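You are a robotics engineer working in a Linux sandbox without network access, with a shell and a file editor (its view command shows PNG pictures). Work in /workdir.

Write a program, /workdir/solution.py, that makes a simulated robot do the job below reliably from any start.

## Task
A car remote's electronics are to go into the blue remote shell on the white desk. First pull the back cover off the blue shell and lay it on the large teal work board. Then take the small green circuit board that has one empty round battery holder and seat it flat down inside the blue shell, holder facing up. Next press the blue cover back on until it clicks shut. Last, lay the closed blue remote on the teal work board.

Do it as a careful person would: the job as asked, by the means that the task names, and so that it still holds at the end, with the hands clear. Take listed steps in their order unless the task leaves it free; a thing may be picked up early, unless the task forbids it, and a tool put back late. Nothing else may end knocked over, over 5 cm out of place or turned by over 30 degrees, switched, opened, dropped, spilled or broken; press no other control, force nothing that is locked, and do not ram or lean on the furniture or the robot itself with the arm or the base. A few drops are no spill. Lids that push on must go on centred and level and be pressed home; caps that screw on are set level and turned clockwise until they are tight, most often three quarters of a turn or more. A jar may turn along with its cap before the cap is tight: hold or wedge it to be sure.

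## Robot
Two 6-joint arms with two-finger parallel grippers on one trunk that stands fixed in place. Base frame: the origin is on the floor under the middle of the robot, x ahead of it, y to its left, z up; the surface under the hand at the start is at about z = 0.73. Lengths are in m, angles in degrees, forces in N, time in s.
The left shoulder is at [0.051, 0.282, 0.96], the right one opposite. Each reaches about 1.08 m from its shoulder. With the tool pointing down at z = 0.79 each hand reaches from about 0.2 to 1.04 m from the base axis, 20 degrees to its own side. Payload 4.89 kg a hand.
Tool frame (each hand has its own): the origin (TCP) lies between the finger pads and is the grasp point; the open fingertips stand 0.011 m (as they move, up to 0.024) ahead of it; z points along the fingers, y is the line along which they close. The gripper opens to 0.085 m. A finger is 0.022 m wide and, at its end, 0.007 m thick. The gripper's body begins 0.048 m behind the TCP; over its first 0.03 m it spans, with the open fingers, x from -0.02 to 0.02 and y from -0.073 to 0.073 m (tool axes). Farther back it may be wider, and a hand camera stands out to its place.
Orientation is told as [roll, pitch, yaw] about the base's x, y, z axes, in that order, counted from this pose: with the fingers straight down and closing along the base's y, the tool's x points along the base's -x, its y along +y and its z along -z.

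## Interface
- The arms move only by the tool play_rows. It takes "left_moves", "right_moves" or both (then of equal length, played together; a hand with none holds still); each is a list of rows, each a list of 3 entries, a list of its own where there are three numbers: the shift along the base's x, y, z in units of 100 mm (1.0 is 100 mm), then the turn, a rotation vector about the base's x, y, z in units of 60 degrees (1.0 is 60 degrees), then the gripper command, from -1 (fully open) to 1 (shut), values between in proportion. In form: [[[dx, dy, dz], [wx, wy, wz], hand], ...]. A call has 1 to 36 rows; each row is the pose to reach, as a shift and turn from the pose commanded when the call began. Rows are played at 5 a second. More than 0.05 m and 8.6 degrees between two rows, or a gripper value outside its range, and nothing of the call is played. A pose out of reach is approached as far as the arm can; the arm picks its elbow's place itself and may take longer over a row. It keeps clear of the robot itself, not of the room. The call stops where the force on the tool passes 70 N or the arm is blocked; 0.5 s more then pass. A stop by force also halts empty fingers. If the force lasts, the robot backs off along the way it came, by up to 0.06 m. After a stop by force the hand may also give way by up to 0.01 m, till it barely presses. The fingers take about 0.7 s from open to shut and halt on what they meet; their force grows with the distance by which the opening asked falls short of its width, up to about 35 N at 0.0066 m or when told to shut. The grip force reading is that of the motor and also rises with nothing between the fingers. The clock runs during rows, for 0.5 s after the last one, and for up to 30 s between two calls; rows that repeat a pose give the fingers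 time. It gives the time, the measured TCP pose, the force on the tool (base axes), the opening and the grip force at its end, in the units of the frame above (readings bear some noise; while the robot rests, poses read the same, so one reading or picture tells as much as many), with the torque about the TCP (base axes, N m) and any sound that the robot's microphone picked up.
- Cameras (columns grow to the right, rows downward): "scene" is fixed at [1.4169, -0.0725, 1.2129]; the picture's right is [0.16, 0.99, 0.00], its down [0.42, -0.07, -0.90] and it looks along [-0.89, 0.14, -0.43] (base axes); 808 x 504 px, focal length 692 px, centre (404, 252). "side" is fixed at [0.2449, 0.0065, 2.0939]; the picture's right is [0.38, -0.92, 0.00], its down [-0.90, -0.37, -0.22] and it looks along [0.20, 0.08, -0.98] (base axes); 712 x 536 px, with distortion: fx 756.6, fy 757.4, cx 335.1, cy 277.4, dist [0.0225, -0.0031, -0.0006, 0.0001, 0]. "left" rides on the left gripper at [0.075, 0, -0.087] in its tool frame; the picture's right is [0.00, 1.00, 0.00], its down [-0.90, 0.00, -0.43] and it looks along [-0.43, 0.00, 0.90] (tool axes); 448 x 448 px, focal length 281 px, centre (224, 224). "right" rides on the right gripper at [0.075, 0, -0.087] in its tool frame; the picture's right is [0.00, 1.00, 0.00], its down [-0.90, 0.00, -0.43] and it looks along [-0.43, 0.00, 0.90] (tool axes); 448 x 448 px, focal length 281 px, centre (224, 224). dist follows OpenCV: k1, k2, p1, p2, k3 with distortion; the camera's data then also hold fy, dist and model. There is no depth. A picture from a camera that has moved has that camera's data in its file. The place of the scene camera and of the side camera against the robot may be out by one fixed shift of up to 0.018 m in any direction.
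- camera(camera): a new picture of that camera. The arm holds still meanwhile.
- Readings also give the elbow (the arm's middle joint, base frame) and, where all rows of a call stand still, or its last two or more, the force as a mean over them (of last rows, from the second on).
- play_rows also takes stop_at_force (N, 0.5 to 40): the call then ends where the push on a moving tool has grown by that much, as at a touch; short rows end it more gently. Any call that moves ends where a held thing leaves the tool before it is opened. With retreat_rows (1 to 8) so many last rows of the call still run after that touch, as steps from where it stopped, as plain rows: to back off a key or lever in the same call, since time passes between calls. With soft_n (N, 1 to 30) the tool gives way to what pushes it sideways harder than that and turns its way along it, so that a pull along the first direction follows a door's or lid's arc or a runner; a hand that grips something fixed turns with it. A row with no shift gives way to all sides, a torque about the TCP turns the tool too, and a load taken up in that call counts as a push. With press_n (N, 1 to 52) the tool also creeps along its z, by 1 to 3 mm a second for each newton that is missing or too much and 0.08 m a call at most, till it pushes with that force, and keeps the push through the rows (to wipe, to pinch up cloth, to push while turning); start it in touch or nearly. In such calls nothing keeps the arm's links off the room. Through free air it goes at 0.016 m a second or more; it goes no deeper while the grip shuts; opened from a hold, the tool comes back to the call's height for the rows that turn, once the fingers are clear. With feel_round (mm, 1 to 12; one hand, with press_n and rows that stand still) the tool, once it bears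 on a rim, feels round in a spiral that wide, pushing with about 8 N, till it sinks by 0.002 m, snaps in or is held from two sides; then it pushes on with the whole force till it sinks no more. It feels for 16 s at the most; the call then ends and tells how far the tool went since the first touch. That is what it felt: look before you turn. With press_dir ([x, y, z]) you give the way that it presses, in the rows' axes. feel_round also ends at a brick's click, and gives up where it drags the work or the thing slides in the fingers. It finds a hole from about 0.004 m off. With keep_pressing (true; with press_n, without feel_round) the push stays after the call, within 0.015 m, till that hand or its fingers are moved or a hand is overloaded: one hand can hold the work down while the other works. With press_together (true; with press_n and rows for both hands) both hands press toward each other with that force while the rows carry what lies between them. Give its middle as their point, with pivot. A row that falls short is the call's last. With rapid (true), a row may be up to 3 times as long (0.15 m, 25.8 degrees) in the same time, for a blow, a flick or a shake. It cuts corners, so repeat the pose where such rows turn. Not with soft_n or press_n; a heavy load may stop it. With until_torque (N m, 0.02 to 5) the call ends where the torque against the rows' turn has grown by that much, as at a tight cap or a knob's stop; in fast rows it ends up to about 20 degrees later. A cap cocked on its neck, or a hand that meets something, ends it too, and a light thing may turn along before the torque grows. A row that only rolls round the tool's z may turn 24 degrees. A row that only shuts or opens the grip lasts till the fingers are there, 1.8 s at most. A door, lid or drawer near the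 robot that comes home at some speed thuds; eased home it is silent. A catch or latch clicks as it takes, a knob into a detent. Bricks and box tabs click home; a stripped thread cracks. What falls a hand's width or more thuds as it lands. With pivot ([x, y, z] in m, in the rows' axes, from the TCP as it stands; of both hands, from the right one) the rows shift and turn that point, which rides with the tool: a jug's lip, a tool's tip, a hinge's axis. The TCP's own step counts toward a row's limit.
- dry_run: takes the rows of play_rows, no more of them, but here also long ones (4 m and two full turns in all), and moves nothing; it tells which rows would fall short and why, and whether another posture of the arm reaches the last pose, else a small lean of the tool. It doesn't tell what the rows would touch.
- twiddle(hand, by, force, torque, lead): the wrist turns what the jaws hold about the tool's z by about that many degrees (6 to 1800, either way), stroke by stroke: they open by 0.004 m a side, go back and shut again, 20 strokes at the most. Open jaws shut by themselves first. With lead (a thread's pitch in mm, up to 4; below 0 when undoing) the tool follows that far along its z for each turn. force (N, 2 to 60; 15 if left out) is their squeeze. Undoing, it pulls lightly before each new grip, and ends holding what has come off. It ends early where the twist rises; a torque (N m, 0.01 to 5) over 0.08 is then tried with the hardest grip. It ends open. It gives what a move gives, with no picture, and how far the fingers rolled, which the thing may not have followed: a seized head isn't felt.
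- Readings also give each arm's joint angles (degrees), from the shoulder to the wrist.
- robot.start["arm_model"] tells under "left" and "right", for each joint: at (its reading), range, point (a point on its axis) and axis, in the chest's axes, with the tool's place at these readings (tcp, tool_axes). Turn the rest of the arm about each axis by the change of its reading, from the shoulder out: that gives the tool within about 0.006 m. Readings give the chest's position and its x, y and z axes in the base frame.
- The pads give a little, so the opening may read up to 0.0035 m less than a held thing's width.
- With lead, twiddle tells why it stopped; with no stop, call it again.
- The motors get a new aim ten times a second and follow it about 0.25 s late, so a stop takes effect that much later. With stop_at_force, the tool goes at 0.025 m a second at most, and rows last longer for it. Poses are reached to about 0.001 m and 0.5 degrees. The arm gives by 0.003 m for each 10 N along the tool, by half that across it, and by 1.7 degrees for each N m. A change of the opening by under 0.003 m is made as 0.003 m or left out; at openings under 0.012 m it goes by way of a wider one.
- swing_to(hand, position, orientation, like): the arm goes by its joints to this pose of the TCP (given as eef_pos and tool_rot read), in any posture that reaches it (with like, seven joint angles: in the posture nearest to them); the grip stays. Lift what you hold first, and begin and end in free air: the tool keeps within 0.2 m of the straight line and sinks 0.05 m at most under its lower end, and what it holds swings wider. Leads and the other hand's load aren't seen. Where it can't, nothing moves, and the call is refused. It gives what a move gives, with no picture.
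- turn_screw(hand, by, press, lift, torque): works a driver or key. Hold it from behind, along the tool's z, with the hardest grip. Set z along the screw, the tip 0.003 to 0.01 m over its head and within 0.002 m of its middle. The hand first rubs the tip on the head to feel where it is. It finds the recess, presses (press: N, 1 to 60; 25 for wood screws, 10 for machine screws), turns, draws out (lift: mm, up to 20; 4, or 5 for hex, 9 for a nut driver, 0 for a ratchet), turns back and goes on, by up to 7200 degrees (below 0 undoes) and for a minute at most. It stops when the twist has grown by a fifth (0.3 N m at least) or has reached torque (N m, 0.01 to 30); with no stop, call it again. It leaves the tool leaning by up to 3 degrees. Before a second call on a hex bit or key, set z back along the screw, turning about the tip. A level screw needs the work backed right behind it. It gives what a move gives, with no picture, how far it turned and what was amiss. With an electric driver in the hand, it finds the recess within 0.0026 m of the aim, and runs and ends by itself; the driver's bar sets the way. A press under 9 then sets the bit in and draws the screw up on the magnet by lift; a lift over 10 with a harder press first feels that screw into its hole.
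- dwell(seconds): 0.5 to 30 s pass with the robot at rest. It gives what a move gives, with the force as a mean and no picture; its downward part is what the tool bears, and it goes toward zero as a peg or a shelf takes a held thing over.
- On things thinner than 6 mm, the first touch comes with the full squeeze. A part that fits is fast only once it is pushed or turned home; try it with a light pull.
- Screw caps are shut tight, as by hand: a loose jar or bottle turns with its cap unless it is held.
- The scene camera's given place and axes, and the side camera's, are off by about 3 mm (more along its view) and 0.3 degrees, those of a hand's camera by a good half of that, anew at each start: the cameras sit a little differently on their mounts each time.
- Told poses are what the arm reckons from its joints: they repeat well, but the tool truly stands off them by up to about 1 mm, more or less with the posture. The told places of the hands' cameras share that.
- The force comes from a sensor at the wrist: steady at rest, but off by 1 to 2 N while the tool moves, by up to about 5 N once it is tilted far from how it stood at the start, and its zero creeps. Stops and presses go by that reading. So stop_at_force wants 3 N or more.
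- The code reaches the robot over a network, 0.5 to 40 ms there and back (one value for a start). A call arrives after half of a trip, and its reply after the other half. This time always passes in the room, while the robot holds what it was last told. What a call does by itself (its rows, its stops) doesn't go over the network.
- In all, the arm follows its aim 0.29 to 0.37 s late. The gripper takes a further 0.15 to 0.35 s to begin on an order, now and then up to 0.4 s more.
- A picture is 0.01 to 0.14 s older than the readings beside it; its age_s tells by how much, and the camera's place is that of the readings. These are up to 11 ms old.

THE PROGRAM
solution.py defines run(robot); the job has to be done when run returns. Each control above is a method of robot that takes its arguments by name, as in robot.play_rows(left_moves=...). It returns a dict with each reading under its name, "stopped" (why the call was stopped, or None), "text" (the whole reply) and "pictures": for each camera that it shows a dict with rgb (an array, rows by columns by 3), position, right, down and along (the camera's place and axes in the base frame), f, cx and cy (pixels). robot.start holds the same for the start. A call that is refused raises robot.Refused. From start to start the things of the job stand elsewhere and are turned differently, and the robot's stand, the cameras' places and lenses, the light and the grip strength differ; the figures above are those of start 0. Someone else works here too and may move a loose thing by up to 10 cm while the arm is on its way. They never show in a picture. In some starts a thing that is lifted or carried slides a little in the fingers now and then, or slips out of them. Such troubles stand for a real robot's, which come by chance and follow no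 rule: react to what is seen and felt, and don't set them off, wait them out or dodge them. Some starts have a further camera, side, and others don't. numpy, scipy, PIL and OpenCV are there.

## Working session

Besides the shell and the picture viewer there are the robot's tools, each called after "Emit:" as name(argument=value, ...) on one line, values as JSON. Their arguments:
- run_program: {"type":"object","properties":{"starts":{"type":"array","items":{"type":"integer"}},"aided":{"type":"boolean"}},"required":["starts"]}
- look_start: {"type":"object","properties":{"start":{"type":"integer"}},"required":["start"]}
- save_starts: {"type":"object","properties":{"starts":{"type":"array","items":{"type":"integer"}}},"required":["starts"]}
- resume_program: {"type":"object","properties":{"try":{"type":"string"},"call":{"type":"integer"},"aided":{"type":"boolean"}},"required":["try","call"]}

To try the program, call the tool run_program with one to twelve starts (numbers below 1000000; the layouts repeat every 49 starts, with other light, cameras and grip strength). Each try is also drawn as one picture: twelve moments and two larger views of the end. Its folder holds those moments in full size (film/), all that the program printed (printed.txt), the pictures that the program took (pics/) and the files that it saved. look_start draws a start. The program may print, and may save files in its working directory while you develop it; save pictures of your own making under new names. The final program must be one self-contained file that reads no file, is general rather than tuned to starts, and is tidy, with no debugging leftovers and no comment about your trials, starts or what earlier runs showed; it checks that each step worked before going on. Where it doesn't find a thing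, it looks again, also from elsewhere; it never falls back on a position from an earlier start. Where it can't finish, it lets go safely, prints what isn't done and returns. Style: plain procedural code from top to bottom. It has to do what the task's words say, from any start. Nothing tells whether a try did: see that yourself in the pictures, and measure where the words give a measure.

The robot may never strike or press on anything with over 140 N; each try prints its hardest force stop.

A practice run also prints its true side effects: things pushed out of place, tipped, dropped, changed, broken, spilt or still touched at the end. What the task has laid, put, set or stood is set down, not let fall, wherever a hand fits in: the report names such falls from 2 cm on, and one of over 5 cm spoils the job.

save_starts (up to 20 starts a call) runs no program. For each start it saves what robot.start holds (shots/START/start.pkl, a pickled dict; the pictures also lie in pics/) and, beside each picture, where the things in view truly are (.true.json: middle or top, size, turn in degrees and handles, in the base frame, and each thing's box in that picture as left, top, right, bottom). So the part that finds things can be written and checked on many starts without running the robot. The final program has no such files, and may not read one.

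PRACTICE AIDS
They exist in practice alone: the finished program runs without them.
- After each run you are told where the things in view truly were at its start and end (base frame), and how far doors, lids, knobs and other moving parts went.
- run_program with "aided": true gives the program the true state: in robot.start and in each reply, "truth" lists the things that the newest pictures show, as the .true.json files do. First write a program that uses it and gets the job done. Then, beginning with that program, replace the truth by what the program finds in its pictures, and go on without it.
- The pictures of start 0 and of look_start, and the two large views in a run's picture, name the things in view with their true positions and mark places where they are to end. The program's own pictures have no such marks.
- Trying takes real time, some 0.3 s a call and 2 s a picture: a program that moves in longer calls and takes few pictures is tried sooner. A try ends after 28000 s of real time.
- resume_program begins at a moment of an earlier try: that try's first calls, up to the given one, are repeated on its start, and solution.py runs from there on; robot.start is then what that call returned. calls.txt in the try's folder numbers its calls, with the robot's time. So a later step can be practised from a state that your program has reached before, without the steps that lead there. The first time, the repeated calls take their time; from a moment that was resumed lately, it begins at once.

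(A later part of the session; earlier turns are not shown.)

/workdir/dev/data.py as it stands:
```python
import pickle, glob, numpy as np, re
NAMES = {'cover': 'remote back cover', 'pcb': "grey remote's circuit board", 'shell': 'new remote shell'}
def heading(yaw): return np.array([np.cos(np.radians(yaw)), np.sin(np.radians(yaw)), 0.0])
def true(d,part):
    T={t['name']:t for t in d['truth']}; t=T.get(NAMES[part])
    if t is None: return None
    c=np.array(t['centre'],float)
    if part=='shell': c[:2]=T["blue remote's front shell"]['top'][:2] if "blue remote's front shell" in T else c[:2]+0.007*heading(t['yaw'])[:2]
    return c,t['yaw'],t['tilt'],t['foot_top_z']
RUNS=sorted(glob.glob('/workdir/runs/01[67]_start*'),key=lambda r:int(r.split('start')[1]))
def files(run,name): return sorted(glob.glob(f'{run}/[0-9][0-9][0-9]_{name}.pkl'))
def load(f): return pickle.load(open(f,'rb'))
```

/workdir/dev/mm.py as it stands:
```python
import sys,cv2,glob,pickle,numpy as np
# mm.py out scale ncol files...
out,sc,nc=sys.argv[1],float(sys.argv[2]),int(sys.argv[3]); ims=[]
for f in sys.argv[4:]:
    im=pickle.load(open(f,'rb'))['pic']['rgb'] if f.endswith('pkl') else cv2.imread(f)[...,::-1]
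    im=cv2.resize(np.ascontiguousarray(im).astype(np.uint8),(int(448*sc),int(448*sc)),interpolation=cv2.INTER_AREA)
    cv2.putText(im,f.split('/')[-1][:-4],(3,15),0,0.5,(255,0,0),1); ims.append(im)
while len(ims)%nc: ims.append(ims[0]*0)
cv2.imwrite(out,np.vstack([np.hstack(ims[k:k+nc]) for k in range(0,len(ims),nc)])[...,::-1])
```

```bash
cd /workdir/dev; cat fitdev.py | head -70; python3 -c "
import pickle,numpy as np
np.set_printoptions(precision=4,suppress=True)
for n in ('calL','calR'):
    c=pickle.load(open(n+'.pkl','rb')); print(n,type(c)); 
    for k,v in list(c.items())[:3]: print(k,v)
"; python3 mm.py v.png 0.9 4 ../runs/017_start21/013_* ../runs/017_start40/013_* ../runs/017_start45/024_* ../runs/017_start12/096_* ../runs/017_start21/087_* ../runs/017_start40/087_* ../runs/017_start45/087_* ../runs/017_start1/050_*
```

```text
import sys,cv2; sys.path.insert(0,'/workdir/dev')
from data import *
from scipy.optimize import least_squares
from scipy.spatial.transform import Rotation
from scipy.ndimage import map_coordinates, gaussian_filter1d
np.set_printoptions(precision=2,suppress=True,linewidth=200)
def white(rgb):
    a=rgb.reshape(-1,3).astype(float); mx=a.max(1); mn=a.min(1)
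    s=a[(mn>0.62*mx)&(mx<250)&(mx>0.6*np.percentile(mx,90))]
    return np.median(s,0)
def camera(pic,cal=np.zeros(6)):
    A=np.array([pic['right'],pic['down'],pic['along']]).T
    return np.array(pic['position'])+A@cal[:3], A@Rotation.from_rotvec(cal[3:]).as_matrix()
OFF=0.5
def project(pic,P,cal=np.zeros(6)):
    o,A=camera(pic,cal); d=(np.asarray(P)-o)@A
    return d[...,:2]/d[...,2:]*pic['f']+[pic['cx']-OFF,pic['cy']-OFF]
def place(pose,Q):
    c,s=np.cos(np.radians(pose[3])),np.sin(np.radians(pose[3]))
    return Q@np.array([[c,s,0],[-s,c,0],[0,0,1]])+pose[:3]
def ortho(pic,pose,cal=np.zeros(6),L=0.1,W=0.05,res=0.0001,z=0):
    u=(np.arange(int(L/res))-L/res/2)*res; v=-(np.arange(int(W/res))-W/res/2)*res
    U,V=np.meshgrid(u,v); m=project(pic,place(pose,np.stack([U,V,U*0+z],-1)),cal).astype(np.float32)
    return cv2.remap(np.ascontiguousarray(pic['rgb']),m[...,0],m[...,1],cv2.INTER_CUBIC)
def polygon(half,step=0.002,margin=0.0012):
    V=np.array(half,float)/1000; V=np.vstack([V*[1,-1],V[::-1]])
    P,N,I=[],[],[]
    for i,(a,b) in enumerate(zip(V,np.roll(V,-1,0))):
        l=np.linalg.norm(b-a)
        if l<1e-6: continue
        t=(b-a)/l; n=max(1,int((l-2*margin)/step)+1)
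        for s in (np.arange(n)-(n-1)/2)*step+l/2:
            P.append(a+s*t); N.append([t[1],-t[0]]); I.append(i)
    return np.array(P),np.array(N),np.array(I)
def silhouette(pic,pose,model,cal):
    P,N,rings=model['P'],model['N'],model['rings']
    Q=np.array([np.c_[P-ins*N/1000,np.full(len(P),z/1000)] for z,ins in rings])
    U=project(pic,place(pose,Q),cal)
    T=project(pic,place(pose,Q[0]+1e-3*np.c_[-N[:,1],N[:,0],0*N[:,0]]),cal)-U[0]
    n=np.c_[-T[:,1],T[:,0]]/np.linalg.norm(T,axis=1)[:,None]
    k=((U*n).sum(-1)).argmax(0); j=np.arange(len(P))
    return Q[k,j],U[k,j],n
def profiles(F,U,n,s):
    X=U[:,None]+s[None,:,None]*n[:,None]; t=np.c_[-n[:,1],n[:,0]]
    return np.mean([map_coordinates(F,(X+a*t[:,None]).transpose(2,0,1)[::-1],order=1,mode='nearest') for a in (-1.2,0,1.2)],0)
def edges(F,U,n,reach):
    s=np.arange(-reach-3,reach+3.01,0.25)
    g=-gaussian_filter1d(profiles(F,U,n,s),3,axis=1,order=1)[:,11:-11]*4; s=s[11:-11]
    k=g[:,1:-1].argmax(1)+1; j=np.arange(len(U)); a,b,c=g[j,k-1],g[j,k],g[j,k+1]
    ok=(b>a)&(b>c)&(U>3).all(1)&(U<444).all(1)
    d=s[k]+0.125*(a-c)/np.minimum(a-2*b+c,-1e-9)
    return d,b*ok
def feature(pic,w):
    if 'wb' not in pic: pic['wb']=pic['rgb']/white(pic['rgb'])
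    return pic['wb']@np.array(w)
def measure(pic,pose,model,cal,reach):
    Q,U,n=silhouette(pic,pose,model,cal); d,g=edges(feature(pic,model['w']),U,n,reach)
    ok=g>0.35*np.percentile(g,70)
    return dict(pic=pic,Q=Q[ok],E=(U+d[:,None]*n)[ok],n=n[ok],idx=np.nonzero(ok)[0],g=g[ok])
def resid(m,pose,cal): return ((m['E']-project(m['pic'],place(pose,m['Q']),cal))*m['n']).sum(1)
def fit(pics,pose,model,cal=np.zeros(6),free='',reaches=(8,4,2)):
    pose=np.array(pose,float); cal=cal.copy()
    for reach in reaches:
        ms=[measure(p,pose,model,cal,reach) for p in pics]
        def un(x): return pose+x[:4]*[1e-3,1e-3,1e-3*('z' in free),1], cal+x[4:]*np.r_[[1e-3*('t' in free)]*3,[np.radians(1)*('r' in free)]*3]
        def f(x):
            p,c=un(x); return np.r_[np.concatenate([resid(m,p,c) for m in ms]),x[2]*0.01,c[:3]*1e3/2*0.5,np.degrees(c[3:])/0.2*0.5,x*1e-4]
        x=least_squares(f,np.zeros(10),loss='soft_l1',f_scale=0.3,diff_step=None,max_nfev=15).x; pose,cal=un(x)
    return pose,cal,ms
def still(run,name,part):
calL <class 'tuple'>Traceback (most recent call last):
  File "<string>", line 6, in <module>
    for k,v in list(c.items())[:3]: print(k,v)
                    ^^^^^^^
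AttributeError: 'tuple' object has no attribute 'items'
```

View /workdir/dev/v.png

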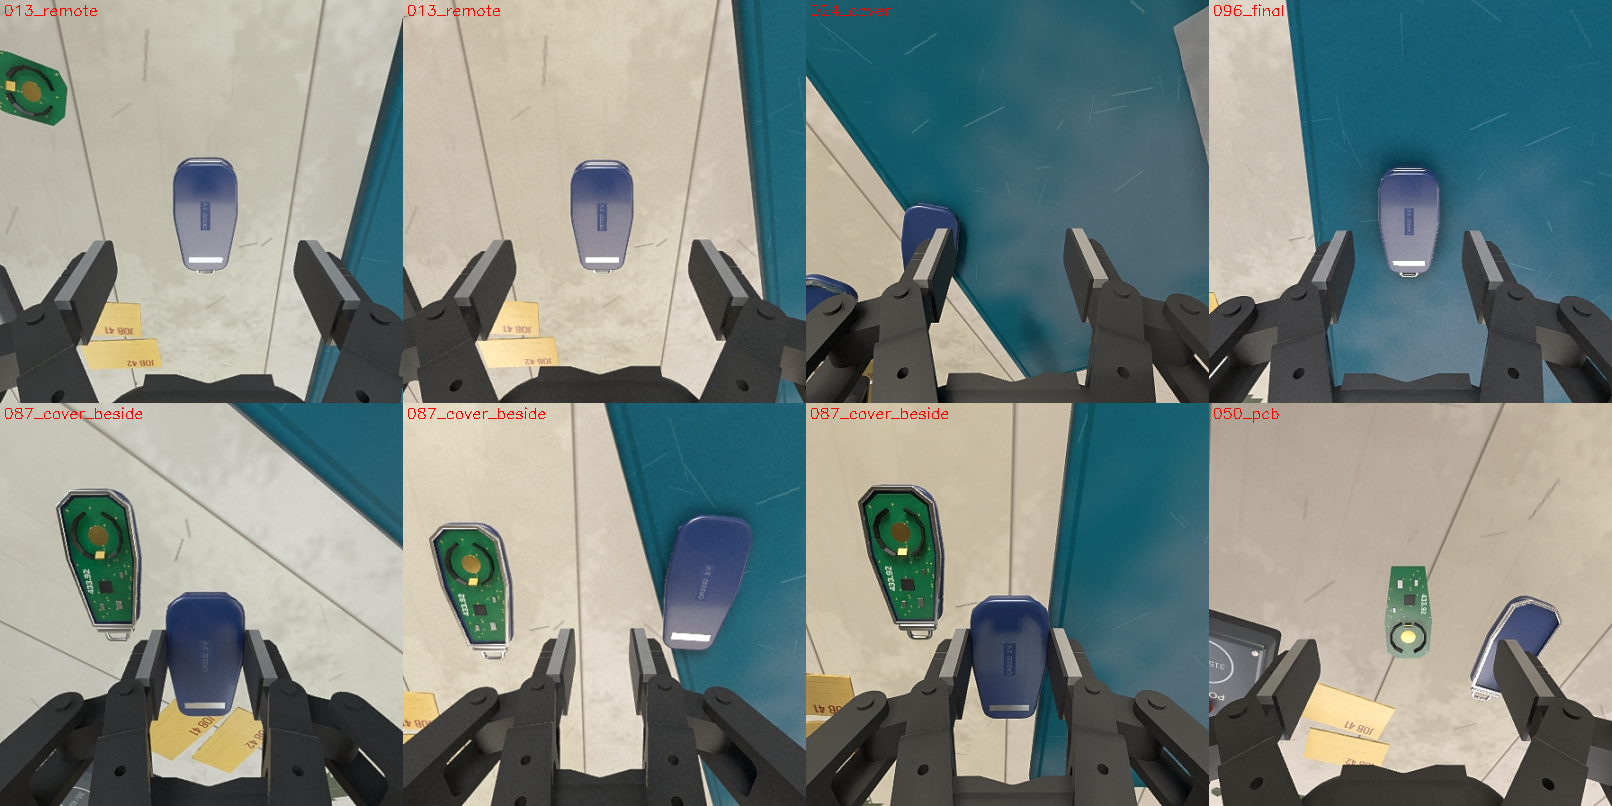

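```bash
cd /workdir; for r in runs/016_* runs/017_*; do echo "== $r"; grep -B1 -E "STOP|MOVED" $r/printed.txt | cut -c1-170 | grep -v '^--'; done | head -60; cd dev; python3 - <<'E'
from data import *
for run in RUNS:
    prev={}
    for f in sorted(glob.glob(run+'/*.pkl')):
        d=load(f); nm=f.split('/')[-1][4:-4]
        for p in NAMES:
            t=true(d,p)
            if t is None: continue
            if p in prev and nm in('remote','remote_high','shell','shell_high','pcb','pcb_high','cover','cover_high','survey','survey2','filled_high','pcb_beside','cover_beside','pcb_over','cover_over'):
                dd=np.linalg.norm(t[0][:2]-prev[p][0][0][:2])
                held=(p=='pcb' and nm.startswith('pcb_') and nm!='pcb_high') or (p=='cover' and nm in('cover_beside','cover_over'))
                if dd>0.004 and not held and prev[p][1] not in('remote_held','cover_held','shell_lean','shell_in_right','remote_lean','remote_lean_in'): print(run[-8:],f.split('/')[-1],p,'moved %.3f'%dd,'yaw',prev[p][0][1],'->',t[1],'z',t[3],'after',prev[p][1])
            prev[p]=(t,nm)
E
```

```text
== runs/016_start0
== runs/016_start3
 214.0 ring top r [0.5566, -0.0975, 0.7584] [-0.1, 0.0, -174.9] F [-0.3, 0.0, 0.6] w 0.0156 0.1 [] ('pcb', (array([ 0.571, -0.096,  0.732]), -175.0, 0, [0.73, 0.734]))
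   STOP right stopped in row 2 (right hand): the held thing left the tool; the commanded pose is now the measured one
 220.4 pcb gripped r [0.5563, -0.0973, 0.7582] [-0.1, 0.0, -174.9] F [-0.56, -0.16, 1.34] w 0.0 20.0 [] ('pcb', (array([ 0.572, -0.095,  0.732]), -175.0, 0, [0.73, 0.734]
   STOP right stopped in row 3 (right hand): the held thing left the tool; the commanded pose is now the measured one
== runs/017_start1
spot [0.6   0.07  0.742]
   STOP left stopped in row 9 (left hand): the held thing left the tool; the commanded pose is now the measured one [0.5904 0.0697 0.7811]
 209.8 pcb up r [0.6462, -0.1584, 0.779] [0.2, 0.0, 21.2] F [-0.39, 0.12, -0.74] w 0.0248 39.6 [] ('pcb', (array([ 0.632, -0.163,  0.756]), 20.0, 0, [0.754, 0.758]))
   STOP right stopped in row 7 (right hand): the held thing left the tool; the commanded pose is now the measured one [ 0.6266 -0.1527  0.7801]
== runs/017_start12
== runs/017_start17
 214.4 pcb up r [0.8491, -0.3058, 0.779] [-0.1, 0.3, -78.2] F [0.22, -0.09, -1.0] w 0.0248 24.0 [] ('pcb', (array([ 0.846, -0.29 ,  0.757]), -78.0, 0, [0.755, 0.759]))
   STOP right stopped in row 14 (right hand): the held thing left the tool; the commanded pose is now the measured one [ 0.5806 -0.1401  0.779 ]
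== runs/017_start2
== runs/017_start21
  87.1 cover down l [0.6199, 0.0297, 0.7671] [-0.1, -0.1, -0.3] F [-0.4, 0.1, 1.2] w 0.0396 29.7 [] ('cover', (array([0.63 , 0.029, 0.745]), 180.0, 0, [0.742, 0.749]))
   STOP left stopped in row 7 (right hand): the held thing left the tool; the commanded pose is now the measured one [ 0.6188 -0.1127  0.8322]
== runs/017_start33
== runs/017_start37
== runs/017_start40
 312.0 cover gripped l [0.5299, 0.0187, 0.7655] [-0.1, 0.1, 0.4] F [-0.29, -0.18, 0.88] w 0.0396 21.8 [] ('cover', (array([0.54 , 0.018, 0.745]), -180.0, 0, [0.742, 0.749
   STOP left stopped in row 6 (left hand): the held thing left the tool; the commanded pose is now the measured one [ 0.599  -0.068   0.7835]
== runs/017_start45
spot [0.58  0.06  0.742]
   STOP left stopped in row 4 (left hand): the held thing left the tool; the commanded pose is now the measured one [0.5712 0.0258 0.7986]
== runs/017_start5
7_start2 031_shell.pkl shell moved 0.083 yaw -180.0 -> -156.0 z [0.73, 0.739] after shell_high
_start33 031_shell.pkl shell moved 0.067 yaw 179.0 -> 159.0 z [0.73, 0.739] after shell_high
_start37 053_pcb.pkl pcb moved 0.050 yaw -120.0 -> -120.0 z [0.73, 0.734] after pcb
```

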